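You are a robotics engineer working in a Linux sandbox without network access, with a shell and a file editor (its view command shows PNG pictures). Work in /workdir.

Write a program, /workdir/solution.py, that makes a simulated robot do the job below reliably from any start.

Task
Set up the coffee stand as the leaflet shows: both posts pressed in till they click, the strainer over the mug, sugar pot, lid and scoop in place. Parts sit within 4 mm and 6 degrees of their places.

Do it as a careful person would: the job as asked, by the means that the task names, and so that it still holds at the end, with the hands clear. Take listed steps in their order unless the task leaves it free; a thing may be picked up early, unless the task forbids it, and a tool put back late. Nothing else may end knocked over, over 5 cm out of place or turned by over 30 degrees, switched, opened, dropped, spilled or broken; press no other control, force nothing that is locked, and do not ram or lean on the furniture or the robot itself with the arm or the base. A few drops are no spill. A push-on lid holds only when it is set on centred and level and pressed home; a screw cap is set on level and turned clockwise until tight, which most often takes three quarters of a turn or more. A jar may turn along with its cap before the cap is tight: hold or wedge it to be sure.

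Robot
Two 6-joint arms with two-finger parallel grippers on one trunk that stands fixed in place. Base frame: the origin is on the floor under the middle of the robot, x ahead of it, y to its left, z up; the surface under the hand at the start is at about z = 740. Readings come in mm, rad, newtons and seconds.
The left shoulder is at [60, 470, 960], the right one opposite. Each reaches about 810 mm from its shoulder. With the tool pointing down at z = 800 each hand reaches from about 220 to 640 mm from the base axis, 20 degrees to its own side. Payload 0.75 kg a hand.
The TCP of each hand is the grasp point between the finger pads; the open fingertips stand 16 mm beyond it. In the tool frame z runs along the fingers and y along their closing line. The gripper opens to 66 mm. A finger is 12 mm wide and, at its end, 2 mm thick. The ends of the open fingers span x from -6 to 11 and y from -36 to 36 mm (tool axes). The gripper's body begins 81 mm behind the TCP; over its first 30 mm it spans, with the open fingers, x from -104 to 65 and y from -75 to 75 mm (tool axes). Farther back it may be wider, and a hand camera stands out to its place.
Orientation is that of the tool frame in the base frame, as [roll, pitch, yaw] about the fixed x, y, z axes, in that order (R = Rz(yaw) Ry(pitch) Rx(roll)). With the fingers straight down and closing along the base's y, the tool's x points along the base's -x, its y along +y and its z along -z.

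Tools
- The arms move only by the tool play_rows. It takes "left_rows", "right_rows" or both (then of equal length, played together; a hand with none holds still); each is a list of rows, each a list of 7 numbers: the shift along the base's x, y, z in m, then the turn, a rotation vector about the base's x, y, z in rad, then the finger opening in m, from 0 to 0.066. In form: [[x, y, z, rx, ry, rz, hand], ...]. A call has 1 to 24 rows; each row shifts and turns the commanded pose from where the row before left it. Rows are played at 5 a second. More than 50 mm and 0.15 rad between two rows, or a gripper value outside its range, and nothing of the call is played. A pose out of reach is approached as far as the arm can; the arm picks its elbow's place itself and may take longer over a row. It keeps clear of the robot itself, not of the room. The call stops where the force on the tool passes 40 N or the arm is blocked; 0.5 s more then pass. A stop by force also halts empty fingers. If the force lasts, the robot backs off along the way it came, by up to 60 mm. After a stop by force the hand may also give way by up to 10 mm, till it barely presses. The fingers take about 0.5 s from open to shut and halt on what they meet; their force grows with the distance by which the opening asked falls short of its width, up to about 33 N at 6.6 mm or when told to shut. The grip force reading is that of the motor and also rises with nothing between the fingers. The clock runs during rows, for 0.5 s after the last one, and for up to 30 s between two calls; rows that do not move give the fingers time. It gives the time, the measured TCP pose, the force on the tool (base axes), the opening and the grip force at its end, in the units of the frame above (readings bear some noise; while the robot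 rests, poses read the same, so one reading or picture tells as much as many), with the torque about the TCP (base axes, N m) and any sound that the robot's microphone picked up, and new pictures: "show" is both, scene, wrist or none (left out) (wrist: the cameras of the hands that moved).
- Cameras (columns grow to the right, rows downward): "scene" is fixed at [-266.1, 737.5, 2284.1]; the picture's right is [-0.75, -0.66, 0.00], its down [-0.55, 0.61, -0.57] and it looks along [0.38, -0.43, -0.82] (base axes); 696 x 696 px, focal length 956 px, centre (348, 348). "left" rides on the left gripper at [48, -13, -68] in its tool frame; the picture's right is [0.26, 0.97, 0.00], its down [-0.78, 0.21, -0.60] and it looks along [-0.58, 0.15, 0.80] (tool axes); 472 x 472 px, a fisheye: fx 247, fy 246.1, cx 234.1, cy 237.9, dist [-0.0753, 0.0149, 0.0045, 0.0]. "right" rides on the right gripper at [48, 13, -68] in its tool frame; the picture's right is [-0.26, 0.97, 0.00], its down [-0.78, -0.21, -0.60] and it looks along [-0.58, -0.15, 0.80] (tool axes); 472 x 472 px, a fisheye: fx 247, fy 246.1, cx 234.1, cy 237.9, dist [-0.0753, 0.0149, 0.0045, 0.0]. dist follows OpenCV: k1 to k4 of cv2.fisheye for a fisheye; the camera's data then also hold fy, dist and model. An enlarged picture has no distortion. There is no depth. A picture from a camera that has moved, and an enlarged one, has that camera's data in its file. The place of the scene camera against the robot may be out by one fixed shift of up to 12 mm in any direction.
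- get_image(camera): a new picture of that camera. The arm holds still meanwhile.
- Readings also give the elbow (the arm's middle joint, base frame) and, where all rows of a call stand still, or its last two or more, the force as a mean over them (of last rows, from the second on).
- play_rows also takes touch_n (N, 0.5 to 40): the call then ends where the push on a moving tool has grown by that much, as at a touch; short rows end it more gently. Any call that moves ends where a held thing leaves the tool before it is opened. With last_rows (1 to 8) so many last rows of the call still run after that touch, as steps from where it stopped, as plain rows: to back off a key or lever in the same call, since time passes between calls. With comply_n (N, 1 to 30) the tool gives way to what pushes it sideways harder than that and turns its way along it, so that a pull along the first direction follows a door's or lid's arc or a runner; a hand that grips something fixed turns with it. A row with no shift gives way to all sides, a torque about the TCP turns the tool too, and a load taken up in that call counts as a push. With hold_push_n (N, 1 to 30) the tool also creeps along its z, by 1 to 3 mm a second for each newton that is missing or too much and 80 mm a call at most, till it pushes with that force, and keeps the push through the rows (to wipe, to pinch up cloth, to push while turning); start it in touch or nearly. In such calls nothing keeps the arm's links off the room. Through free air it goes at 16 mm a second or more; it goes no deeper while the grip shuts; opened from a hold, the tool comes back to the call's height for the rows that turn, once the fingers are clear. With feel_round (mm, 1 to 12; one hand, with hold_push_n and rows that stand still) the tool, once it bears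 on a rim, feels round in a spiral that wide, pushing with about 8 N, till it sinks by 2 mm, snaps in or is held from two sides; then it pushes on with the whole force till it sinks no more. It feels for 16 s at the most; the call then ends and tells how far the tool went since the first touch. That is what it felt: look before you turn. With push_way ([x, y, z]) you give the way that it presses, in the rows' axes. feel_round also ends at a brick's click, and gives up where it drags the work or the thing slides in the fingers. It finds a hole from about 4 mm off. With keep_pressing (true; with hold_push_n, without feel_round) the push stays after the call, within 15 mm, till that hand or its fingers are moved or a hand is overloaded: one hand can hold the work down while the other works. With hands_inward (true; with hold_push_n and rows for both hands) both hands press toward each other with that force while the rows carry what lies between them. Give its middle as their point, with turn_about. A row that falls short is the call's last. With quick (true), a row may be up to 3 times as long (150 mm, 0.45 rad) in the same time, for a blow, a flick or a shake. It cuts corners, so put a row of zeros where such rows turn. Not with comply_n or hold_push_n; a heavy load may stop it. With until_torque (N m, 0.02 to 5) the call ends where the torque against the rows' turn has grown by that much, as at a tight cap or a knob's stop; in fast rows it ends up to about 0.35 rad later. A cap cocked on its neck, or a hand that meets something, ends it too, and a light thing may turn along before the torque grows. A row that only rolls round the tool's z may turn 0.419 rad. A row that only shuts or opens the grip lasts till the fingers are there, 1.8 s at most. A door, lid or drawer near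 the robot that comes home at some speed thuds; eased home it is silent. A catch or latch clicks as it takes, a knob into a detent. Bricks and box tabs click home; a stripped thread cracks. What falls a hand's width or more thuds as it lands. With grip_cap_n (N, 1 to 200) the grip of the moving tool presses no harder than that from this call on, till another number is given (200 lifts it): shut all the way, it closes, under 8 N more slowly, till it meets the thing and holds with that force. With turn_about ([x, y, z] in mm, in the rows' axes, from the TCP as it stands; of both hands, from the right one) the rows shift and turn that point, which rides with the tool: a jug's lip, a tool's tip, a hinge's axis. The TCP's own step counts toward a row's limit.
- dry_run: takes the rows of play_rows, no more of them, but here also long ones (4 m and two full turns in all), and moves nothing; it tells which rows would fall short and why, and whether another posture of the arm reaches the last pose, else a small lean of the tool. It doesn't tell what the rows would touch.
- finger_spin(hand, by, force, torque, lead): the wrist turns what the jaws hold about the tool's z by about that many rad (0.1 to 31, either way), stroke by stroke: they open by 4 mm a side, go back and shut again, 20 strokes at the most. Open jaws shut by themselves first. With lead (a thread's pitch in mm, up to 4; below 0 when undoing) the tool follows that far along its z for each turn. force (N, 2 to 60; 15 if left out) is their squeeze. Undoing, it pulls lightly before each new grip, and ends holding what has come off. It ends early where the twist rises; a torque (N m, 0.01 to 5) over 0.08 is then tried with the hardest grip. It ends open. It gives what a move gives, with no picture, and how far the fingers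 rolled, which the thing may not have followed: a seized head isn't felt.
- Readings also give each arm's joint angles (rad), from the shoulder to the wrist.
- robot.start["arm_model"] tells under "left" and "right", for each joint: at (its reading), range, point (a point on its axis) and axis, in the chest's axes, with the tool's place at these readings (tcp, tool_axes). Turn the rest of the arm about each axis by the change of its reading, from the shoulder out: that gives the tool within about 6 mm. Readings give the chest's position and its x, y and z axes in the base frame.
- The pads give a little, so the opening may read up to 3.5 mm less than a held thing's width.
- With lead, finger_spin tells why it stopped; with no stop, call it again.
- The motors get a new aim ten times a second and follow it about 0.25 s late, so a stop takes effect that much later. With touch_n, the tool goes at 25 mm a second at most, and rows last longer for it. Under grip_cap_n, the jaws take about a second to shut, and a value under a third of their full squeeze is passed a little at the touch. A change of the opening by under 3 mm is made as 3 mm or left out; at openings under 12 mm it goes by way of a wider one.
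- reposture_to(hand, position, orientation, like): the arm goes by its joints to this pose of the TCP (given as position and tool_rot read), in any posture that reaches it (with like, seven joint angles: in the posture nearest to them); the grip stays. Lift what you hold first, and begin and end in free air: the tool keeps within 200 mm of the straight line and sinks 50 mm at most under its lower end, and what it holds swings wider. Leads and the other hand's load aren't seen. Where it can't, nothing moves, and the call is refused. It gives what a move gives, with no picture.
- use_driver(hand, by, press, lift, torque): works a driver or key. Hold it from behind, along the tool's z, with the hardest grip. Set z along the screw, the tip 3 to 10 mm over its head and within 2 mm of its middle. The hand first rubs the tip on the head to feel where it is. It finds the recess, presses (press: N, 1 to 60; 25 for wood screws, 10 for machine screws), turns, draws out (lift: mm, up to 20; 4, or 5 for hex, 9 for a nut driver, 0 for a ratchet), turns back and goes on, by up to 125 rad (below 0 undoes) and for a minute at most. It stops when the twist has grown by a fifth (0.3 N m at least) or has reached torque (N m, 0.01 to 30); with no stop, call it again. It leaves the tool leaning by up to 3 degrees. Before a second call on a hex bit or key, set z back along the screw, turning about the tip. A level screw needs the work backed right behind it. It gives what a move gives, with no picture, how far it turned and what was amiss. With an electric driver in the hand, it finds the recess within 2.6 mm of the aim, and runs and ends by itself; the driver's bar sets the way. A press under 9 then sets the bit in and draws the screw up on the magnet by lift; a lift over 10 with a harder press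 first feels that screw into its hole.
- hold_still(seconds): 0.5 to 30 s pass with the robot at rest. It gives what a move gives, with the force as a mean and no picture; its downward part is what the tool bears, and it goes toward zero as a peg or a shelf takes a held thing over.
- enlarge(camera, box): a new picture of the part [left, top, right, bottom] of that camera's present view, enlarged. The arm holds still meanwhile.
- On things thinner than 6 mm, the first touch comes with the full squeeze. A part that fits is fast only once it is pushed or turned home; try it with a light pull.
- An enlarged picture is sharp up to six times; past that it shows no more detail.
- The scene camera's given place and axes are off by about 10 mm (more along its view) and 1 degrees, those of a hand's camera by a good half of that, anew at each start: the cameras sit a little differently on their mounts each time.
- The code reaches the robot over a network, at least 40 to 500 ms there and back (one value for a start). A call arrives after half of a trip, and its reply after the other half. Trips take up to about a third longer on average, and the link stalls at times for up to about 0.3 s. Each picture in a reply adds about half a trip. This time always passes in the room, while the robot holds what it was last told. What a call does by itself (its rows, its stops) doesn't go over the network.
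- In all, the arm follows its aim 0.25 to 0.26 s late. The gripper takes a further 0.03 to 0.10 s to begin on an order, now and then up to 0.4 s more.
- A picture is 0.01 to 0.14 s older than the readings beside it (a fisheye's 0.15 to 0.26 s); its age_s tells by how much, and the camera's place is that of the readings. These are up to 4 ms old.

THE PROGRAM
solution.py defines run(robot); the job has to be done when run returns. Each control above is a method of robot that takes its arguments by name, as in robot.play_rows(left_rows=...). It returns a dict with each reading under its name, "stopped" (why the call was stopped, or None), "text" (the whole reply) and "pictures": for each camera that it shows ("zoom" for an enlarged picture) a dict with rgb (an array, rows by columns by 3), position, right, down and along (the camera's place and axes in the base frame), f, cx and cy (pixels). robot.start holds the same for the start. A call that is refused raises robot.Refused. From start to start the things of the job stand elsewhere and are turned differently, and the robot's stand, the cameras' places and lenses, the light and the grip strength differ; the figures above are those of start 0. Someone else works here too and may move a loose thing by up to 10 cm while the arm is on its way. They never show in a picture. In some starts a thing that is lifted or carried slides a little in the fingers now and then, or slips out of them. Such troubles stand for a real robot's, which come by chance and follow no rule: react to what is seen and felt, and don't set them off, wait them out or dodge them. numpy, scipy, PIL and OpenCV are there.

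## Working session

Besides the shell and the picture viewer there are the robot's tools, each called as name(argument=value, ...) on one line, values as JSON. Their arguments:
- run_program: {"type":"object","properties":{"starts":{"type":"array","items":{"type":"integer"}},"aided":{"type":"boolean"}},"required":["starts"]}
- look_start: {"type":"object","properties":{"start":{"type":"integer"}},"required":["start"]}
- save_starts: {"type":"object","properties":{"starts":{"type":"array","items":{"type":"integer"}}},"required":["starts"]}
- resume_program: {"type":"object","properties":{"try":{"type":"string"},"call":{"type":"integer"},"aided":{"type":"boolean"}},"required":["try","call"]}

Start 0 reads:
clock: 0.0
left_position: [273.0, 98.5, 1072.5]
left_tool_rot: [3.133, -0.005, 3.14]
left_contact_force: [0.5, 0.1, 1.0]
left_wrist_torque: [0.02, 0.0, 0.0]
left_opening: 65.9
left_gripper_force: 0.0
left_joint angles: [1.051, 0.253, 0.0, 1.196, 0.002, 1.705, 1.047]
left_elbow: [126.1, 355.0, 1236.0]
right_position: [323.4, -144.9, 1054.4]
right_tool_rot: [-3.131, -0.007, -3.14]
right_contact_force: [-0.6, -0.3, -0.1]
right_wrist_torque: [-0.01, 0.0, -0.03]
right_opening: 65.9
right_gripper_force: 0.1
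right_joint angles: [0.89, 0.211, 0.0, 1.314, 0.0, 1.628, 0.888]
right_elbow: [136.1, -376.0, 1241.1]
chest position: [0.1, -0.2, 960.0]
chest axes: [[1.0, -0.0002, 0.0], [0.0002, 1.0, 0.0], [0.0, 0.0, 1.0]]
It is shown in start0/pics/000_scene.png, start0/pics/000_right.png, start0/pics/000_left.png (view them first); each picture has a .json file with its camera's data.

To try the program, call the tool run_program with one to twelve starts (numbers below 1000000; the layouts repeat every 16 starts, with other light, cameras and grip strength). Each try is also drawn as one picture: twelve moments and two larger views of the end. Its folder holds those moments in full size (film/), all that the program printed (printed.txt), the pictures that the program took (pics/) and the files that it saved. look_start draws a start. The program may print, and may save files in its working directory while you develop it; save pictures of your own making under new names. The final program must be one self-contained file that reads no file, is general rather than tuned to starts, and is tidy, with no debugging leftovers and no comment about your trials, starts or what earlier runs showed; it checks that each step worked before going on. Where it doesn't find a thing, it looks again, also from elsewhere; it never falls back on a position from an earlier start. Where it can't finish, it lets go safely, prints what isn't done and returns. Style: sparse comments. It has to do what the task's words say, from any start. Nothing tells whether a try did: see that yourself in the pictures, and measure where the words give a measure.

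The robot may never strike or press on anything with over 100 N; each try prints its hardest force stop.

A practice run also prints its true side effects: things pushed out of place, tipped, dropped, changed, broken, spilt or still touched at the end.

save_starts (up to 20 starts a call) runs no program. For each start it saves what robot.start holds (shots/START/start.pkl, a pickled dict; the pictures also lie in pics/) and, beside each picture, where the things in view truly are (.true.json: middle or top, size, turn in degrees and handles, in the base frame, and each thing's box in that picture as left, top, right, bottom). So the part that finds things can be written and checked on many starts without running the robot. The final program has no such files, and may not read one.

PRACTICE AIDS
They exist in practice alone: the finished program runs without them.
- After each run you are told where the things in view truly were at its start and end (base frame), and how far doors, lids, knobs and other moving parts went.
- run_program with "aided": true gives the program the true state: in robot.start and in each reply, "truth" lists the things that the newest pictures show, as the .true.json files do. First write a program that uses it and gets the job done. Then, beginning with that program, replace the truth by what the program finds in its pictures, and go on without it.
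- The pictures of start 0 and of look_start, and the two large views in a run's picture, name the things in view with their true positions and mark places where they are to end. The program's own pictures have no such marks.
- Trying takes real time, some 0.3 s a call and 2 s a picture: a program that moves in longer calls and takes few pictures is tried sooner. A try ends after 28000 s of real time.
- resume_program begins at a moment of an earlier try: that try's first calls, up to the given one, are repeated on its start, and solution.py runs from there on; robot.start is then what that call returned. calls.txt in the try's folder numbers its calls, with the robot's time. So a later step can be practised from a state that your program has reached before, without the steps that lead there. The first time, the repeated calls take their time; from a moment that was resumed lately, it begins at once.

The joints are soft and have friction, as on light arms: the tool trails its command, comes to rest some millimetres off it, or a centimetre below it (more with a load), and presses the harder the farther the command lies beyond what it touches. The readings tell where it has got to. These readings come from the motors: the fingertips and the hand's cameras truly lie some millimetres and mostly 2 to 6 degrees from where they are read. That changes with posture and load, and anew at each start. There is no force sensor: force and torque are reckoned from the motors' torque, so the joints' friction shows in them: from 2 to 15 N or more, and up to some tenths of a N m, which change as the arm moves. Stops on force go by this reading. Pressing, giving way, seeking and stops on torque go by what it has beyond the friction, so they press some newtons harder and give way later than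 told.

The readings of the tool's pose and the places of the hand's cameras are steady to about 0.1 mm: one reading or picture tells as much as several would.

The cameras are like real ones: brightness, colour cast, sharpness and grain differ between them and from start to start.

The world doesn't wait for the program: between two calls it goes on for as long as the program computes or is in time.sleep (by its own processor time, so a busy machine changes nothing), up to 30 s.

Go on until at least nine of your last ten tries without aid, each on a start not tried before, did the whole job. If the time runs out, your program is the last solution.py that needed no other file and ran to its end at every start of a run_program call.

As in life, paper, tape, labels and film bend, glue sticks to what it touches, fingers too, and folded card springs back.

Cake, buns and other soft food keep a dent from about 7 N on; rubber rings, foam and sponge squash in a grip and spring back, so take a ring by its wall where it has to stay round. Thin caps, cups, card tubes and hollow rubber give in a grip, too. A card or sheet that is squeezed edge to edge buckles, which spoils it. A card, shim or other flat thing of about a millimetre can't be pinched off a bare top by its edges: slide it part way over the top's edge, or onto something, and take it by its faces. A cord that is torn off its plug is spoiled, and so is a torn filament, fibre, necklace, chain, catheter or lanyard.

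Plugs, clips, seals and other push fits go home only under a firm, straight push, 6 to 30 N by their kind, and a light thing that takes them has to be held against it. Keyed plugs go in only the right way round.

```bash
cd /workdir; ls -laR . | head -50; cat start0/pics/*.json; nproc; free -g; python3 -c "import cv2, scipy, numpy; print(cv2.__version__, scipy.__version__, numpy.__version__)"; pip list 2>/dev/null
```

```text
.:
total 16
drwxr-xr-x  4 agent agent 4096 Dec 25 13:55 .
drwxr-xr-x 22 root  root  4096 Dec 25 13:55 ..
drwxr-xr-x  2 agent agent 4096 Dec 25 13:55 pics
drwxr-xr-x  3 agent agent 4096 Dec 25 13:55 start0

./pics:
total 8
drwxr-xr-x 2 agent agent 4096 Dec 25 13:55 .
drwxr-xr-x 4 agent agent 4096 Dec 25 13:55 ..

./start0:
total 12
drwxr-xr-x 3 agent agent 4096 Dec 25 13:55 .
drwxr-xr-x 4 agent agent 4096 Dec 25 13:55 ..
drwxr-xr-x 2 agent agent 4096 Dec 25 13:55 pics

./start0/pics:
total 1216
drwxr-xr-x 2 agent agent   4096 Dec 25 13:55 .
drwxr-xr-x 3 agent agent   4096 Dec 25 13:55 ..
-rw-r--r-- 1 agent agent    267 Jan  1  1970 000_left.json
-rw-r--r-- 1 agent agent 299738 Jan  1  1970 000_left.png
-rw-r--r-- 1 agent agent    269 Jan  1  1970 000_right.json
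-rw-r--r-- 1 agent agent 275080 Jan  1  1970 000_right.png
-rw-r--r-- 1 agent agent    197 Jan  1  1970 000_scene.json
-rw-r--r-- 1 agent agent 641940 Jan  1  1970 000_scene.png
{"position": [225.7, 84.9, 1140.7], "right": [-0.2546, 0.967, 0.0127], "down": [0.7804, 0.1978, 0.5932], "along": [0.5712, 0.1609, -0.8049], "f": 247.0, "cx": 234.1, "cy": 237.9, "fy": 246.1, "dist": [-0.0753, 0.0149, 0.0045, 0.0], "model": "fisheye", "age_s": 0.227}{"position": [275.9, -132.8, 1123.1], "right": [0.2545, 0.967, -0.0103], "down": [0.7813, -0.1993, 0.5916], "along": [0.57, -0.1585, -0.8062], "f": 247.0, "cx": 234.1, "cy": 237.9, "fy": 246.1, "dist": [-0.0753, 0.0149, 0.0045, 0.0], "model": "fisheye", "age_s": 0.182}{"position": [-266.1, 737.5, 2284.1], "right": [-0.7471, -0.6648, 0.0], "down": [-0.545, 0.6125, -0.5726], "along": [0.3806, -0.4277, -0.8199], "f": 956.1, "cx": 348.0, "cy": 348.0, "age_s": 0.049}2
               total        used        free      shared  buff/cache   available
Mem:               3           0           3           0           0           3
Swap:              0           0           0
4.12.0 1.16.1 2.3.5
```

View /workdir/start0/pics/000_scene.png

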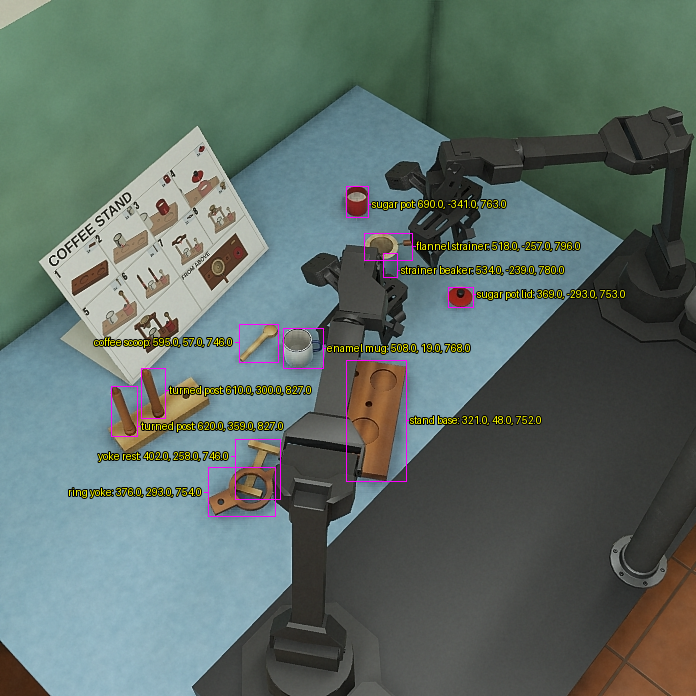

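View /workdir/start0/pics/000_right.png

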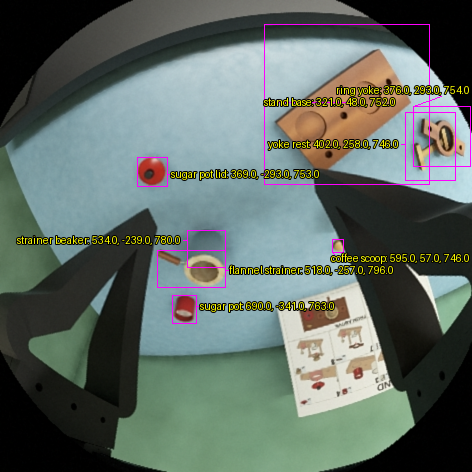

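View /workdir/start0/pics/000_left.png

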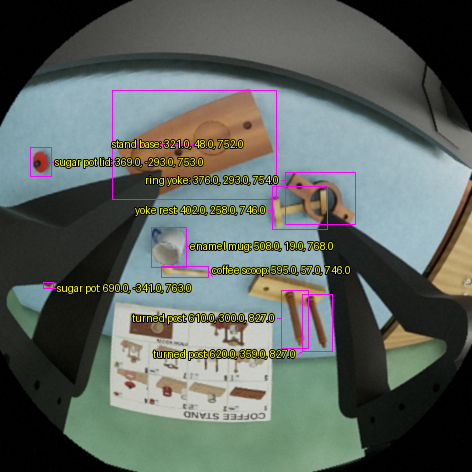

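save_starts(starts=[0,1,2,3,4,5,6,7,8,9,10,11,12,13,14,15])

```text
shots/0: start.pkl, pics/000_scene.true.json, pics/000_right.true.json, pics/000_left.true.json
shots/1: start.pkl, pics/000_scene.true.json, pics/000_right.true.json, pics/000_left.true.json
shots/2: start.pkl, pics/000_scene.true.json, pics/000_right.true.json, pics/000_left.true.json
shots/3: start.pkl, pics/000_scene.true.json, pics/000_right.true.json, pics/000_left.true.json
shots/4: start.pkl, pics/000_scene.true.json, pics/000_right.true.json, pics/000_left.true.json
shots/5: start.pkl, pics/000_scene.true.json, pics/000_right.true.json, pics/000_left.true.json
shots/6: start.pkl, pics/000_scene.true.json, pics/000_right.true.json, pics/000_left.true.json
shots/7: start.pkl, pics/000_scene.true.json, pics/000_right.true.json, pics/000_left.true.json
shots/8: start.pkl, pics/000_scene.true.json, pics/000_right.true.json, pics/000_left.true.json
shots/9: start.pkl, pics/000_scene.true.json, pics/000_right.true.json, pics/000_left.true.json
shots/10: start.pkl, pics/000_scene.true.json, pics/000_right.true.json, pics/000_left.true.json
shots/11: start.pkl, pics/000_scene.true.json, pics/000_right.true.json, pics/000_left.true.json
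shots/12: start.pkl, pics/000_scene.true.json, pics/000_right.true.json, pics/000_left.true.json
shots/13: start.pkl, pics/000_scene.true.json, pics/000_right.true.json, pics/000_left.true.json
shots/14: start.pkl, pics/000_scene.true.json, pics/000_right.true.json, pics/000_left.true.json
shots/15: start.pkl, pics/000_scene.true.json, pics/000_right.true.json, pics/000_left.true.json
```

```bash
cd /workdir; ls -R shots | head -40; cat shots/0/pics/*scene*.true.json; python3 -c "
import pickle
d=pickle.load(open('shots/0/start.pkl','rb'))
for k,v in d.items():
    if k!='pictures': print(k,v)
for k,v in d['pictures'].items(): print(k,{a:b for a,b in v.items() if a!='rgb'})
"
```

```text
shots:
0
1
10
11
12
13
14
15
2
3
4
5
6
7
8
9

shots/0:
pics
start.pkl

shots/0/pics:
000_left.json
000_left.png
000_left.true.json
000_right.json
000_right.png
000_right.true.json
000_scene.json
000_scene.png
000_scene.true.json

shots/1:
pics
start.pkl

shots/1/pics:
000_left.json
000_left.png
{"time_s": 0.0, "things": [{"name": "stand base", "centre": [321.0, 48.0, 752.0], "size": [236.0, 112.0, 24.0], "yaw": -58.0, "tilt": 0, "foot_top_z": [740.0, 764.0], "box": [346, 360, 406, 481]}, {"name": "coffee scoop", "centre": [595.0, 57.0, 746.0], "size": [30.0, 12.0, 104.0], "yaw": 5.0, "tilt": 90, "foot_top_z": [740.0, 752.0], "box": [239, 324, 278, 362]}, {"name": "enamel mug", "centre": [508.0, 19.0, 768.0], "size": [55.0, 75.0, 56.0], "yaw": -47.0, "tilt": 0, "foot_top_z": [740.0, 796.0], "box": [283, 328, 323, 368]}, {"name": "sugar pot", "centre": [690.0, -341.0, 763.0], "size": [49.0, 49.0, 46.0], "yaw": -139.0, "tilt": 0, "foot_top_z": [740.0, 786.0], "box": [346, 186, 368, 217]}, {"name": "sugar pot lid", "centre": [369.0, -293.0, 753.0], "size": [50.0, 50.0, 26.0], "yaw": -88.0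, "tilt": 0, "foot_top_z": [740.0, 766.0], "box": [448, 287, 473, 307]}, {"name": "ring yoke", "centre": [376.0, 293.0, 754.0], "size": [152.0, 78.0, 12.0], "yaw": -108.0, "tilt": 12, "foot_top_z": [736.0, 772.0], "box": [208, 467, 275, 516]}, {"name": "flannel strainer", "centre": [518.0, -257.0, 796.0], "size": [68.0, 116.0, 73.0], "yaw": -43.0, "tilt": 0, "foot_top_z": [760.0, 833.0], "box": [364, 233, 412, 260]}, {"name": "turned post", "centre": [620.0, 359.0, 827.0], "size": [22.0, 22.0, 158.0], "yaw": -100.0, "tilt": 0, "foot_top_z": [748.0, 906.0], "box": [111, 386, 137, 436]}, {"name": "turned post", "centre": [610.0, 300.0, 827.0], "size": [22.0, 22.0, 158.0], "yaw": -100.0, "tilt": 0, "foot_top_z": [748.0, 906.0], "box": [141, 368, 165, 418]}, {"name": "strainer beaker", "centre": [534.0, -239.0, 780.0], "size": [64.0, 64.0, 80.0], "yaw": -113.0, "tilt": 0, "foot_top_z": [740.0, 820.0], "box": [383, 253, 397, 277]}, {"name": "yoke rest", "centre": [402.0, 258.0, 746.0], "size": [102.0, 60.0, 12.0], "yaw": -66.0, "tilt": 0, "foot_top_z": [740.0, 752.0], "box": [235, 439, 280, 499]}]}stopped None
text clock: 0.0
left_position: [273.0, 98.5, 1072.5]
left_tool_rot: [3.133, -0.005, 3.14]
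left_contact_force: [0.5, 0.1, 1.0]
left_wrist_torque: [0.02, 0.0, 0.0]
left_opening: 65.9
left_gripper_force: 0.0
left_joint angles: [1.051, 0.253, 0.0, 1.196, 0.002, 1.705, 1.047]
left_elbow: [126.1, 355.0, 1236.0]
right_position: [323.4, -144.9, 1054.4]
right_tool_rot: [-3.131, -0.007, -3.14]
right_contact_force: [-0.6, -0.3, -0.1]
right_wrist_torque: [-0.01, 0.0, -0.03]
right_opening: 65.9
right_gripper_force: 0.1
right_joint angles: [0.89, 0.211, 0.0, 1.314, 0.0, 1.628, 0.888]
right_elbow: [136.1, -376.0, 1241.1]
chest position: [0.1, -0.2, 960.0]
chest axes: [[1.0, -0.0002, 0.0], [0.0002, 1.0, 0.0], [0.0, 0.0, 1.0]]
clock 0.0
left_position [273.0, 98.5, 1072.5]
left_tool_rot [3.133, -0.005, 3.14]
left_contact_force [0.5, 0.1, 1.0]
left_wrist_torque [0.02, 0.0, 0.0]
left_opening 65.9
left_gripper_force 0.0
left_joint angles [1.051, 0.253, 0.0, 1.196, 0.002, 1.705, 1.047]
left_elbow [126.1, 355.0, 1236.0]
right_position [323.4, -144.9, 1054.4]
right_tool_rot [-3.131, -0.007, -3.14]
right_contact_force [-0.6, -0.3, -0.1]
right_wrist_torque [-0.01, 0.0, -0.03]
right_opening 65.9
right_gripper_force 0.1
right_joint angles [0.89, 0.211, 0.0, 1.314, 0.0, 1.628, 0.888]
right_elbow [136.1, -376.0, 1241.1]
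chest position [0.1, -0.2, 960.0]
chest axes [[1.0, -0.0002, 0.0], [0.0002, 1.0, 0.0], [0.0, 0.0, 1.0]]
arm_model {'left': {'at': [1.04999, 0.25272, 0.0, 1.19555, 0.00105, 1.70449, 1.04772], 'range': [[-3.05433, 3.05433], [-1.81514, 1.22173], [0.0, 0.0], [0.03491, 3.10669], [-3.05433, 3.05433], [-1.8326, 2.19911], [-3.05433, 3.05433]], 'point': [[60.0, 470.0, -48.0], [60.0, 470.0, 0.0], [60.0, 470.0, 0.0], [126.0, 354.9, 275.6], [224.8, 182.8, 300.1], [274.2, 96.7, 312.3], [273.5, 97.6, 207.6]], 'axis': [[0.0, 0.0, -1.0], [0.8674, 0.4976, 0.0], [0.0, 0.0, 0.0], [0.8674, 0.4976, 0.0], [-0.4939, 0.8609, -0.1224], [0.8675, 0.4975, -0.0011], [0.0064, -0.009, 0.9999]], 'slides': [False, False, False, False, False, False, False], 'tcp': [273.0, 98.5, 112.6], 'tool_axes': [[-1.0, 0.0016, 0.0057], [0.0016, 1.0, 0.009], [-0.0056, 0.009, -0.9999]]}, 'right': {'at': [0.89029, 0.21153, 0.0, 1.31476, -0.00052, 1.62839, 0.8882], 'range': [[-3.05433, 3.05433], [-1.81514, 1.22173], [0.0, 0.0], [0.03491, 3.10669], [-3.05433, 3.05433], [-1.8326, 2.19911], [-3.05433, 3.05433]], 'point': [[60.0, -470.0, -48.1], [60.0, -470.0, 0.0], [60.0, -470.0, 0.0], [136.2, -375.8, 280.8], [262.0, -220.5, 289.7], [324.8, -142.9, 294.2], [324.0, -143.9, 189.5]], 'axis': [[0.0, 0.0, 1.0], [-0.7773, 0.6292, 0.0], [0.0, 0.0, 0.0], [-0.7773, 0.6292, 0.0], [0.6285, 0.7765, 0.0446], [-0.7773, 0.6292, -0.0005], [-0.0078, -0.0104, -0.9999]], 'slides': [False, False, False, False, False, False, False], 'tcp': [323.3, -144.9, 94.5], 'tool_axes': [[-1.0, -0.0012, 0.007], [-0.0013, 0.9999, -0.0104], [-0.007, -0.0104, -0.9999]]}}
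scene {'position': array([-266.1,  737.5, 2284.1]), 'right': array([-0.7471, -0.6648,  0.    ]), 'down': array([-0.545 ,  0.6125, -0.5726]), 'along': array([ 0.3806, -0.4277, -0.8199]), 'f': 956.1, 'cx': 348.0, 'cy': 348.0, 'age_s': 0.049}
right {'position': array([ 275.9, -132.8, 1123.1]), 'right': array([ 0.2545,  0.967 , -0.0103]), 'down': array([ 0.7813, -0.1993,  0.5916]), 'along': array([ 0.57  , -0.1585, -0.8062]), 'f': 247.0, 'cx': 234.1, 'cy': 237.9, 'fy': 246.1, 'dist': array([-0.0753,  0.0149,  0.0045,  0.    ]), 'model': 'fisheye', 'age_s': 0.182}
left {'position': array([ 225.7,   84.9, 1140.7]), 'right': array([-0.2546,  0.967 ,  0.0127]), 'down': array([0.7804, 0.1978, 0.5932]), 'along': array([ 0.5712,  0.1609, -0.8049]), 'f': 247.0, 'cx': 234.1, 'cy': 237.9, 'fy': 246.1, 'dist': array([-0.0753,  0.0149,  0.0045,  0.    ]), 'model': 'fisheye', 'age_s': 0.227}
```

```bash
cd /workdir; cat > /tmp/a.py <<'E'
import json,cv2,numpy as np
for s in range(16):
    d={}
    print('start',s)
    for c in ['scene','left','right']:
        for t in json.load(open(f'shots/{s}/pics/000_{c}.true.json'))['things']:
            d[(t['name'],tuple(t['centre']))]=t
    for k in sorted(d):
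        t=d[k]; print('  ',t['name'],t['centre'],t['size'],t['yaw'],t['tilt'],t['foot_top_z'],{a:b for a,b in t.items() if a not in('name','centre','size','yaw','tilt','foot_top_z','box')} or '')
ims=[cv2.imread(f'shots/{s}/pics/000_scene.png') for s in range(16)]
for i in range(4):
    cv2.imwrite(f'/tmp/m{i}.png',np.vstack([np.hstack(ims[4*i:4*i+2]),np.hstack(ims[4*i+2:4*i+4])]))
E
python3 /tmp/a.py
```

```text
start 0
   coffee scoop [595.0, 57.0, 746.0] [30.0, 12.0, 104.0] 5.0 90 [740.0, 752.0] 
   enamel mug [508.0, 19.0, 768.0] [55.0, 75.0, 56.0] -47.0 0 [740.0, 796.0] 
   flannel strainer [518.0, -257.0, 796.0] [68.0, 116.0, 73.0] -43.0 0 [760.0, 833.0] 
   ring yoke [376.0, 293.0, 754.0] [152.0, 78.0, 12.0] -108.0 12 [736.0, 772.0] 
   stand base [321.0, 48.0, 752.0] [236.0, 112.0, 24.0] -58.0 0 [740.0, 764.0] 
   strainer beaker [534.0, -239.0, 780.0] [64.0, 64.0, 80.0] -113.0 0 [740.0, 820.0] 
   sugar pot [690.0, -341.0, 763.0] [49.0, 49.0, 46.0] -139.0 0 [740.0, 786.0] 
   sugar pot lid [369.0, -293.0, 753.0] [50.0, 50.0, 26.0] -88.0 0 [740.0, 766.0] 
   turned post [610.0, 300.0, 827.0] [22.0, 22.0, 158.0] -100.0 0 [748.0, 906.0] 
   turned post [620.0, 359.0, 827.0] [22.0, 22.0, 158.0] -100.0 0 [748.0, 906.0] 
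   yoke rest [402.0, 258.0, 746.0] [102.0, 60.0, 12.0] -66.0 0 [740.0, 752.0] 
start 1
   coffee scoop [662.0, 350.0, 746.0] [30.0, 12.0, 104.0] 35.0 90 [740.0, 752.0] 
   enamel mug [428.0, -101.0, 768.0] [55.0, 75.0, 56.0] -122.0 0 [740.0, 796.0] 
   flannel strainer [566.0, -243.0, 796.0] [68.0, 116.0, 73.0] -23.0 0 [760.0, 833.0] 
   peg block [550.0, 376.0, 751.0] [180.0, 60.0, 22.0] -87.0 0 [740.0, 762.0] 
   ring yoke [315.0, 281.0, 746.0] [152.0, 78.0, 12.0] 144.0 0 [740.0, 752.0] 
   stand base [398.0, 32.0, 752.0] [236.0, 112.0, 24.0] -6.0 0 [740.0, 764.0] 
   strainer beaker [576.0, -221.0, 780.0] [64.0, 64.0, 80.0] -93.0 0 [740.0, 820.0] 
   sugar pot [479.0, -387.0, 763.0] [49.0, 49.0, 46.0] 140.0 0 [740.0, 786.0] 
   sugar pot lid [624.0, 67.0, 753.0] [50.0, 50.0, 26.0] -119.0 0 [740.0, 766.0] 
   turned post [547.0, 436.0, 827.0] [22.0, 22.0, 158.0] -87.0 0 [748.0, 906.0] 
   turned post [550.0, 376.0, 827.0] [22.0, 22.0, 158.0] -87.0 0 [748.0, 906.0] 
   yoke rest [465.0, 300.0, 746.0] [102.0, 60.0, 12.0] -90.0 0 [740.0, 752.0] 
start 2
   coffee scoop [633.0, 115.0, 746.0] [30.0, 12.0, 104.0] 163.0 90 [740.0, 752.0] 
   enamel mug [316.0, -125.0, 768.0] [55.0, 75.0, 56.0] -176.0 0 [740.0, 796.0] 
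   flannel strainer [520.0, -166.0, 796.0] [68.0, 116.0, 73.0] -54.0 0 [760.0, 833.0] 
   ring yoke [403.0, 276.0, 754.0] [152.0, 78.0, 12.0] 163.0 6 [740.0, 768.0] 
   stand base [437.0, 61.0, 752.0] [236.0, 112.0, 24.0] -129.0 0 [740.0, 764.0] 
   strainer beaker [539.0, -152.0, 780.0] [64.0, 64.0, 80.0] -124.0 0 [740.0, 820.0] 
   sugar pot [522.0, -422.0, 763.0] [49.0, 49.0, 46.0] -21.0 0 [740.0, 786.0] 
   sugar pot lid [402.0, -279.0, 753.0] [50.0, 50.0, 26.0] 9.0 0 [740.0, 766.0] 
   turned post [626.0, 280.0, 827.0] [22.0, 22.0, 158.0] -91.0 0 [748.0, 906.0] 
   turned post [627.0, 340.0, 827.0] [22.0, 22.0, 158.0] -91.0 0 [748.0, 906.0] 
start 3
   coffee scoop [667.0, 259.0, 746.0] [30.0, 12.0, 104.0] 172.0 90 [740.0, 752.0] 
   enamel mug [383.0, -183.0, 768.0] [55.0, 75.0, 56.0] -49.0 0 [740.0, 796.0] 
   flannel strainer [571.0, -234.0, 796.0] [68.0, 116.0, 73.0] -5.0 0 [760.0, 833.0] 
   letter a tile [450.0, 1140.0, 749.0] [32.0, 42.0, 18.0] -74.0 0 [740.0, 758.0] 
   letter d tile [535.0, 1140.0, 749.0] [32.0, 42.0, 18.0] 164.0 0 [740.0, 758.0] 
   ring yoke [409.0, 256.0, 753.0] [152.0, 78.0, 12.0] -69.0 11 [736.0, 770.0] 
   stand base [425.0, 26.0, 752.0] [236.0, 112.0, 24.0] -152.0 0 [740.0, 764.0] 
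   strainer beaker [574.0, -210.0, 780.0] [64.0, 64.0, 80.0] -75.0 0 [740.0, 820.0] 
   sugar pot [452.0, -297.0, 763.0] [49.0, 49.0, 46.0] 39.0 0 [740.0, 786.0] 
   sugar pot lid [701.0, -218.0, 753.0] [50.0, 50.0, 26.0] -15.0 0 [740.0, 766.0] 
   turned post [569.0, 314.0, 827.0] [22.0, 22.0, 158.0] -107.0 0 [748.0, 906.0] 
   turned post [586.0, 371.0, 827.0] [22.0, 22.0, 158.0] -107.0 0 [748.0, 906.0] 
start 4
   coffee scoop [431.0, -111.0, 746.0] [30.0, 12.0, 104.0] 26.0 90 [740.0, 752.0] 
   enamel mug [645.0, -148.0, 768.0] [55.0, 75.0, 56.0] -49.0 0 [740.0, 796.0] 
   flannel strainer [520.0, -195.0, 796.0] [68.0, 116.0, 73.0] -1.0 0 [760.0, 833.0] 
   peg block [602.0, 263.0, 751.0] [180.0, 60.0, 22.0] -77.0 0 [740.0, 762.0] 
   ring yoke [300.0, 238.0, 746.0] [152.0, 78.0, 12.0] 107.0 0 [740.0, 752.0] 
   stand base [506.0, 64.0, 752.0] [236.0, 112.0, 24.0] -175.0 0 [740.0, 764.0] 
   strainer beaker [521.0, -171.0, 780.0] [64.0, 64.0, 80.0] -71.0 0 [740.0, 820.0] 
   sugar pot [587.0, -466.0, 763.0] [49.0, 49.0, 46.0] 61.0 0 [740.0, 786.0] 
   sugar pot lid [324.0, -172.0, 753.0] [50.0, 50.0, 26.0] 45.0 0 [740.0, 766.0] 
   turned post [588.0, 322.0, 827.0] [22.0, 22.0, 158.0] -77.0 0 [748.0, 906.0] 
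   turned post [602.0, 263.0, 827.0] [22.0, 22.0, 158.0] -77.0 0 [748.0, 906.0] 
   yoke rest [465.0, 300.0, 746.0] [102.0, 60.0, 12.0] -90.0 0 [740.0, 752.0] 
start 5
   coffee scoop [665.0, 310.0, 746.0] [30.0, 12.0, 104.0] 131.0 90 [740.0, 752.0] 
   enamel mug [331.0, -80.0, 768.0] [55.0, 75.0, 56.0] -55.0 0 [740.0, 796.0] 
   flannel strainer [622.0, -261.0, 796.0] [68.0, 116.0, 73.0] -24.0 0 [760.0, 833.0] 
   peg block [562.0, 321.0, 751.0] [180.0, 60.0, 22.0] -89.0 0 [740.0, 762.0] 
   ring yoke [360.0, 237.0, 754.0] [152.0, 78.0, 12.0] 176.0 6 [740.0, 769.0] 
   stand base [558.0, -22.0, 752.0] [236.0, 112.0, 24.0] -87.0 0 [740.0, 764.0] 
   sugar pot [496.0, -302.0, 763.0] [49.0, 49.0, 46.0] -30.0 0 [740.0, 786.0] 
   sugar pot lid [455.0, -488.0, 753.0] [50.0, 50.0, 26.0] 58.0 0 [740.0, 766.0] 
   turned post [561.0, 381.0, 827.0] [22.0, 22.0, 158.0] -89.0 0 [748.0, 906.0] 
   turned post [562.0, 321.0, 827.0] [22.0, 22.0, 158.0] -89.0 0 [748.0, 906.0] 
   yoke rest [423.0, 289.0, 746.0] [102.0, 60.0, 12.0] -85.0 0 [740.0, 752.0] 
start 6
   coffee scoop [501.0, 380.0, 746.0] [30.0, 12.0, 104.0] 125.0 90 [740.0, 752.0] 
   enamel mug [525.0, -337.0, 768.0] [55.0, 75.0, 56.0] -104.0 0 [740.0, 796.0] 
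   flannel strainer [589.0, -179.0, 796.0] [68.0, 116.0, 73.0] -18.0 0 [760.0, 833.0] 
   peg block [581.0, 255.0, 751.0] [180.0, 60.0, 22.0] -94.0 0 [740.0, 762.0] 
   ring yoke [434.0, 277.0, 755.0] [152.0, 78.0, 12.0] 34.0 7 [739.0, 770.0] 
   stand base [543.0, 32.0, 752.0] [236.0, 112.0, 24.0] 28.0 0 [740.0, 764.0] 
   strainer beaker [596.0, -157.0, 780.0] [64.0, 64.0, 80.0] -88.0 0 [740.0, 820.0] 
   sugar pot [346.0, 105.0, 763.0] [49.0, 49.0, 46.0] 19.0 0 [740.0, 786.0] 
   sugar pot lid [332.0, -134.0, 753.0] [50.0, 50.0, 26.0] -132.0 0 [740.0, 766.0] 
   turned post [581.0, 255.0, 827.0] [22.0, 22.0, 158.0] -94.0 0 [748.0, 906.0] 
   turned post [585.0, 315.0, 827.0] [22.0, 22.0, 158.0] -94.0 0 [748.0, 906.0] 
   yoke rest [440.0, 328.0, 746.0] [102.0, 60.0, 12.0] -72.0 0 [740.0, 752.0] 
start 7
   coffee scoop [643.0, 197.0, 746.0] [30.0, 12.0, 104.0] -11.0 90 [740.0, 752.0] 
   enamel mug [375.0, -303.0, 768.0] [55.0, 75.0, 56.0] -106.0 0 [740.0, 796.0] 
   flannel strainer [664.0, -197.0, 796.0] [68.0, 116.0, 73.0] -20.0 0 [760.0, 833.0] 
   ring yoke [412.0, 288.0, 754.0] [152.0, 78.0, 12.0] 64.0 10 [736.0, 772.0] 
   stand base [456.0, 89.0, 752.0] [236.0, 112.0, 24.0] 157.0 0 [740.0, 764.0] 
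   sugar pot [314.0, -108.0, 763.0] [49.0, 49.0, 46.0] 57.0 0 [740.0, 786.0] 
   sugar pot lid [607.0, -84.0, 753.0] [50.0, 50.0, 26.0] -94.0 0 [740.0, 766.0] 
   turned post [596.0, 423.0, 827.0] [22.0, 22.0, 158.0] -89.0 0 [748.0, 906.0] 
   turned post [597.0, 363.0, 827.0] [22.0, 22.0, 158.0] -89.0 0 [748.0, 906.0] 
   yoke rest [465.0, 301.0, 746.0] [102.0, 60.0, 12.0] -90.0 0 [740.0, 752.0] 
start 8
   coffee scoop [635.0, 30.0, 746.0] [30.0, 12.0, 104.0] 137.0 90 [740.0, 752.0] 
   enamel mug [608.0, -384.0, 768.0] [55.0, 75.0, 56.0] 22.0 0 [740.0, 796.0] 
   flannel strainer [540.0, -248.0, 796.0] [68.0, 116.0, 73.0] -30.0 0 [760.0, 833.0] 
   ring yoke [437.0, 240.0, 757.0] [152.0, 78.0, 12.0] -130.0 14 [735.0, 778.0] 
   stand base [438.0, -39.0, 752.0] [236.0, 112.0, 24.0] 162.0 0 [740.0, 764.0] 
   strainer beaker [552.0, -228.0, 780.0] [64.0, 64.0, 80.0] -100.0 0 [740.0, 820.0] 
   sugar pot [633.0, -120.0, 763.0] [49.0, 49.0, 46.0] -55.0 0 [740.0, 786.0] 
   sugar pot lid [413.0, -353.0, 753.0] [50.0, 50.0, 26.0] 107.0 0 [740.0, 766.0] 
   turned post [648.0, 281.0, 827.0] [22.0, 22.0, 158.0] -107.0 0 [748.0, 906.0] 
   turned post [665.0, 338.0, 827.0] [22.0, 22.0, 158.0] -107.0 0 [748.0, 906.0] 
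start 9
   coffee scoop [484.0, 97.0, 746.0] [30.0, 12.0, 104.0] 79.0 90 [740.0, 752.0] 
   enamel mug [421.0, -295.0, 768.0] [55.0, 75.0, 56.0] 114.0 0 [740.0, 796.0] 
   flannel strainer [576.0, -278.0, 796.0] [68.0, 116.0, 73.0] 19.0 0 [760.0, 833.0] 
   ring yoke [336.0, 290.0, 746.0] [152.0, 78.0, 12.0] 82.0 0 [740.0, 752.0] 
   stand base [488.0, -18.0, 752.0] [236.0, 112.0, 24.0] -13.0 0 [740.0, 764.0] 
   strainer beaker [569.0, -255.0, 780.0] [64.0, 64.0, 80.0] -51.0 0 [740.0, 820.0] 
   sugar pot [625.0, -423.0, 763.0] [49.0, 49.0, 46.0] -148.0 0 [740.0, 786.0] 
   sugar pot lid [276.0, -313.0, 753.0] [50.0, 50.0, 26.0] 18.0 0 [740.0, 766.0] 
   turned post [562.0, 321.0, 827.0] [22.0, 22.0, 158.0] -82.0 0 [748.0, 906.0] 
   turned post [570.0, 262.0, 827.0] [22.0, 22.0, 158.0] -82.0 0 [748.0, 906.0] 
   yoke rest [465.0, 200.0, 746.0] [102.0, 60.0, 12.0] -90.0 0 [740.0, 752.0] 
start 10
   coffee scoop [462.0, 450.0, 746.0] [30.0, 12.0, 104.0] -10.0 90 [740.0, 752.0] 
   enamel mug [348.0, 171.0, 768.0] [55.0, 75.0, 56.0] -124.0 0 [740.0, 796.0] 
   flannel strainer [532.0, -7.0, 796.0] [68.0, 116.0, 73.0] 7.0 0 [760.0, 833.0] 
   peg block [601.0, 437.0, 751.0] [180.0, 60.0, 22.0] -96.0 0 [740.0, 762.0] 
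   ring yoke [296.0, 326.0, 754.0] [152.0, 78.0, 12.0] 160.0 6 [740.0, 768.0] 
   stand base [564.0, 191.0, 752.0] [236.0, 112.0, 24.0] 33.0 0 [740.0, 764.0] 
   strainer beaker [529.0, 17.0, 780.0] [64.0, 64.0, 80.0] -63.0 0 [740.0, 820.0] 
   sugar pot [325.0, 2.0, 763.0] [49.0, 49.0, 46.0] 47.0 0 [740.0, 786.0] 
   sugar pot lid [562.0, -242.0, 753.0] [50.0, 50.0, 26.0] 97.0 0 [740.0, 766.0] 
   turned post [601.0, 437.0, 827.0] [22.0, 22.0, 158.0] -96.0 0 [748.0, 906.0] 
   turned post [607.0, 496.0, 827.0] [22.0, 22.0, 158.0] -96.0 0 [748.0, 906.0] 
   yoke rest [361.0, 346.0, 746.0] [102.0, 60.0, 12.0] -91.0 0 [740.0, 752.0] 
start 11
   coffee scoop [502.0, -41.0, 746.0] [30.0, 12.0, 104.0] -144.0 90 [740.0, 752.0] 
   enamel mug [326.0, 7.0, 768.0] [55.0, 75.0, 56.0] 13.0 0 [740.0, 796.0] 
   flannel strainer [530.0, -160.0, 796.0] [68.0, 116.0, 73.0] 0.0 0 [760.0, 833.0] 
   peg block [593.0, 379.0, 751.0] [180.0, 60.0, 22.0] -69.0 0 [740.0, 762.0] 
   ring yoke [369.0, 406.0, 746.0] [152.0, 78.0, 12.0] 61.0 0 [740.0, 752.0] 
   stand base [473.0, 197.0, 752.0] [236.0, 112.0, 24.0] 175.0 0 [740.0, 764.0] 
   strainer beaker [530.0, -136.0, 780.0] [64.0, 64.0, 80.0] -70.0 0 [740.0, 820.0] 
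   sugar pot [613.0, -190.0, 763.0] [49.0, 49.0, 46.0] -88.0 0 [740.0, 786.0] 
   sugar pot lid [651.0, -355.0, 753.0] [50.0, 50.0, 26.0] -42.0 0 [740.0, 766.0] 
   turned post [571.0, 435.0, 827.0] [22.0, 22.0, 158.0] -69.0 0 [748.0, 906.0] 
   turned post [593.0, 379.0, 827.0] [22.0, 22.0, 158.0] -69.0 0 [748.0, 906.0] 
   yoke rest [465.0, 350.0, 746.0] [102.0, 60.0, 12.0] -90.0 0 [740.0, 752.0] 
start 12
   coffee scoop [688.0, 222.0, 746.0] [30.0, 12.0, 104.0] -146.0 90 [740.0, 752.0] 
   enamel mug [467.0, -308.0, 768.0] [55.0, 75.0, 56.0] 137.0 0 [740.0, 796.0] 
   flannel strainer [591.0, -279.0, 796.0] [68.0, 116.0, 73.0] 5.0 0 [760.0, 833.0] 
   peg block [576.0, 217.0, 751.0] [180.0, 60.0, 22.0] -97.0 0 [740.0, 762.0] 
   ring yoke [319.0, 152.0, 746.0] [152.0, 78.0, 12.0] 11.0 0 [740.0, 752.0] 
   stand base [447.0, -73.0, 752.0] [236.0, 112.0, 24.0] 151.0 0 [740.0, 764.0] 
   strainer beaker [589.0, -256.0, 780.0] [64.0, 64.0, 80.0] -65.0 0 [740.0, 820.0] 
   sugar pot [558.0, -481.0, 763.0] [49.0, 49.0, 46.0] -17.0 0 [740.0, 786.0] 
   sugar pot lid [351.0, -360.0, 753.0] [50.0, 50.0, 26.0] -46.0 0 [740.0, 766.0] 
   turned post [576.0, 217.0, 827.0] [22.0, 22.0, 158.0] -97.0 0 [748.0, 906.0] 
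   turned post [583.0, 276.0, 827.0] [22.0, 22.0, 158.0] -97.0 0 [748.0, 906.0] 
   yoke rest [465.0, 200.0, 746.0] [102.0, 60.0, 12.0] -90.0 0 [740.0, 752.0] 
start 13
   coffee scoop [726.0, 435.0, 746.0] [30.0, 12.0, 104.0] -172.0 90 [740.0, 752.0] 
   enamel mug [405.0, -96.0, 768.0] [55.0, 75.0, 56.0] -145.0 0 [740.0, 796.0] 
   flannel strainer [522.0, -63.0, 796.0] [68.0, 116.0, 73.0] 3.0 0 [760.0, 833.0] 
   peg block [574.0, 421.0, 751.0] [180.0, 60.0, 22.0] -83.0 0 [740.0, 762.0] 
   ring yoke [309.0, 121.0, 746.0] [152.0, 78.0, 12.0] 103.0 0 [740.0, 752.0] 
   stand base [591.0, 184.0, 752.0] [236.0, 112.0, 24.0] -92.0 0 [740.0, 764.0] 
   strainer beaker [521.0, -39.0, 780.0] [64.0, 64.0, 80.0] -67.0 0 [740.0, 820.0] 
   sugar pot [558.0, -189.0, 763.0] [49.0, 49.0, 46.0] 157.0 0 [740.0, 786.0] 
   sugar pot lid [571.0, -269.0, 753.0] [50.0, 50.0, 26.0] -77.0 0 [740.0, 766.0] 
   turned post [567.0, 481.0, 827.0] [22.0, 22.0, 158.0] -83.0 0 [748.0, 906.0] 
   turned post [574.0, 421.0, 827.0] [22.0, 22.0, 158.0] -83.0 0 [748.0, 906.0] 
   yoke rest [465.0, 400.0, 746.0] [102.0, 60.0, 12.0] -90.0 0 [740.0, 752.0] 
start 14
   coffee scoop [664.0, 436.0, 746.0] [30.0, 12.0, 104.0] 171.0 90 [740.0, 752.0] 
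   enamel mug [631.0, 136.0, 768.0] [55.0, 75.0, 56.0] -16.0 0 [740.0, 796.0] 
   flannel strainer [528.0, -33.0, 796.0] [68.0, 116.0, 73.0] -56.0 0 [760.0, 833.0] 
   peg block [623.0, 362.0, 751.0] [180.0, 60.0, 22.0] -76.0 0 [740.0, 762.0] 
   ring yoke [306.0, 388.0, 746.0] [152.0, 78.0, 12.0] -136.0 0 [740.0, 752.0] 
   stand base [449.0, 149.0, 752.0] [236.0, 112.0, 24.0] -12.0 0 [740.0, 764.0] 
   strainer beaker [548.0, -20.0, 780.0] [64.0, 64.0, 80.0] -126.0 0 [740.0, 820.0] 
   sugar pot [327.0, -13.0, 763.0] [49.0, 49.0, 46.0] 117.0 0 [740.0, 786.0] 
   sugar pot lid [424.0, -164.0, 753.0] [50.0, 50.0, 26.0] -61.0 0 [740.0, 766.0] 
   turned post [609.0, 421.0, 827.0] [22.0, 22.0, 158.0] -76.0 0 [748.0, 906.0] 
   turned post [623.0, 362.0, 827.0] [22.0, 22.0, 158.0] -76.0 0 [748.0, 906.0] 
   yoke rest [465.0, 400.0, 746.0] [102.0, 60.0, 12.0] -90.0 0 [740.0, 752.0] 
start 15
   coffee scoop [395.0, 166.0, 746.0] [30.0, 12.0, 104.0] -99.0 90 [740.0, 752.0] 
   enamel mug [325.0, -414.0, 768.0] [55.0, 75.0, 56.0] 159.0 0 [740.0, 796.0] 
   flannel strainer [597.0, -245.0, 796.0] [68.0, 116.0, 73.0] -49.0 0 [760.0, 833.0] 
   ring yoke [610.0, 65.0, 746.0] [152.0, 78.0, 12.0] 103.0 0 [740.0, 752.0] 
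   stand base [410.0, 34.0, 752.0] [236.0, 112.0, 24.0] -167.0 0 [740.0, 764.0] 
   strainer beaker [615.0, -229.0, 780.0] [64.0, 64.0, 80.0] -119.0 0 [740.0, 820.0] 
   sugar pot [338.0, -256.0, 763.0] [49.0, 49.0, 46.0] 142.0 0 [740.0, 786.0] 
   sugar pot lid [420.0, -252.0, 753.0] [50.0, 50.0, 26.0] -179.0 0 [740.0, 766.0] 
   turned post [639.0, 356.0, 827.0] [22.0, 22.0, 158.0] -85.0 0 [748.0, 906.0] 
   turned post [644.0, 296.0, 827.0] [22.0, 22.0, 158.0] -85.0 0 [748.0, 906.0] 
   yoke rest [465.0, 250.0, 746.0] [102.0, 60.0, 12.0] -90.0 0 [740.0, 752.0] 
```

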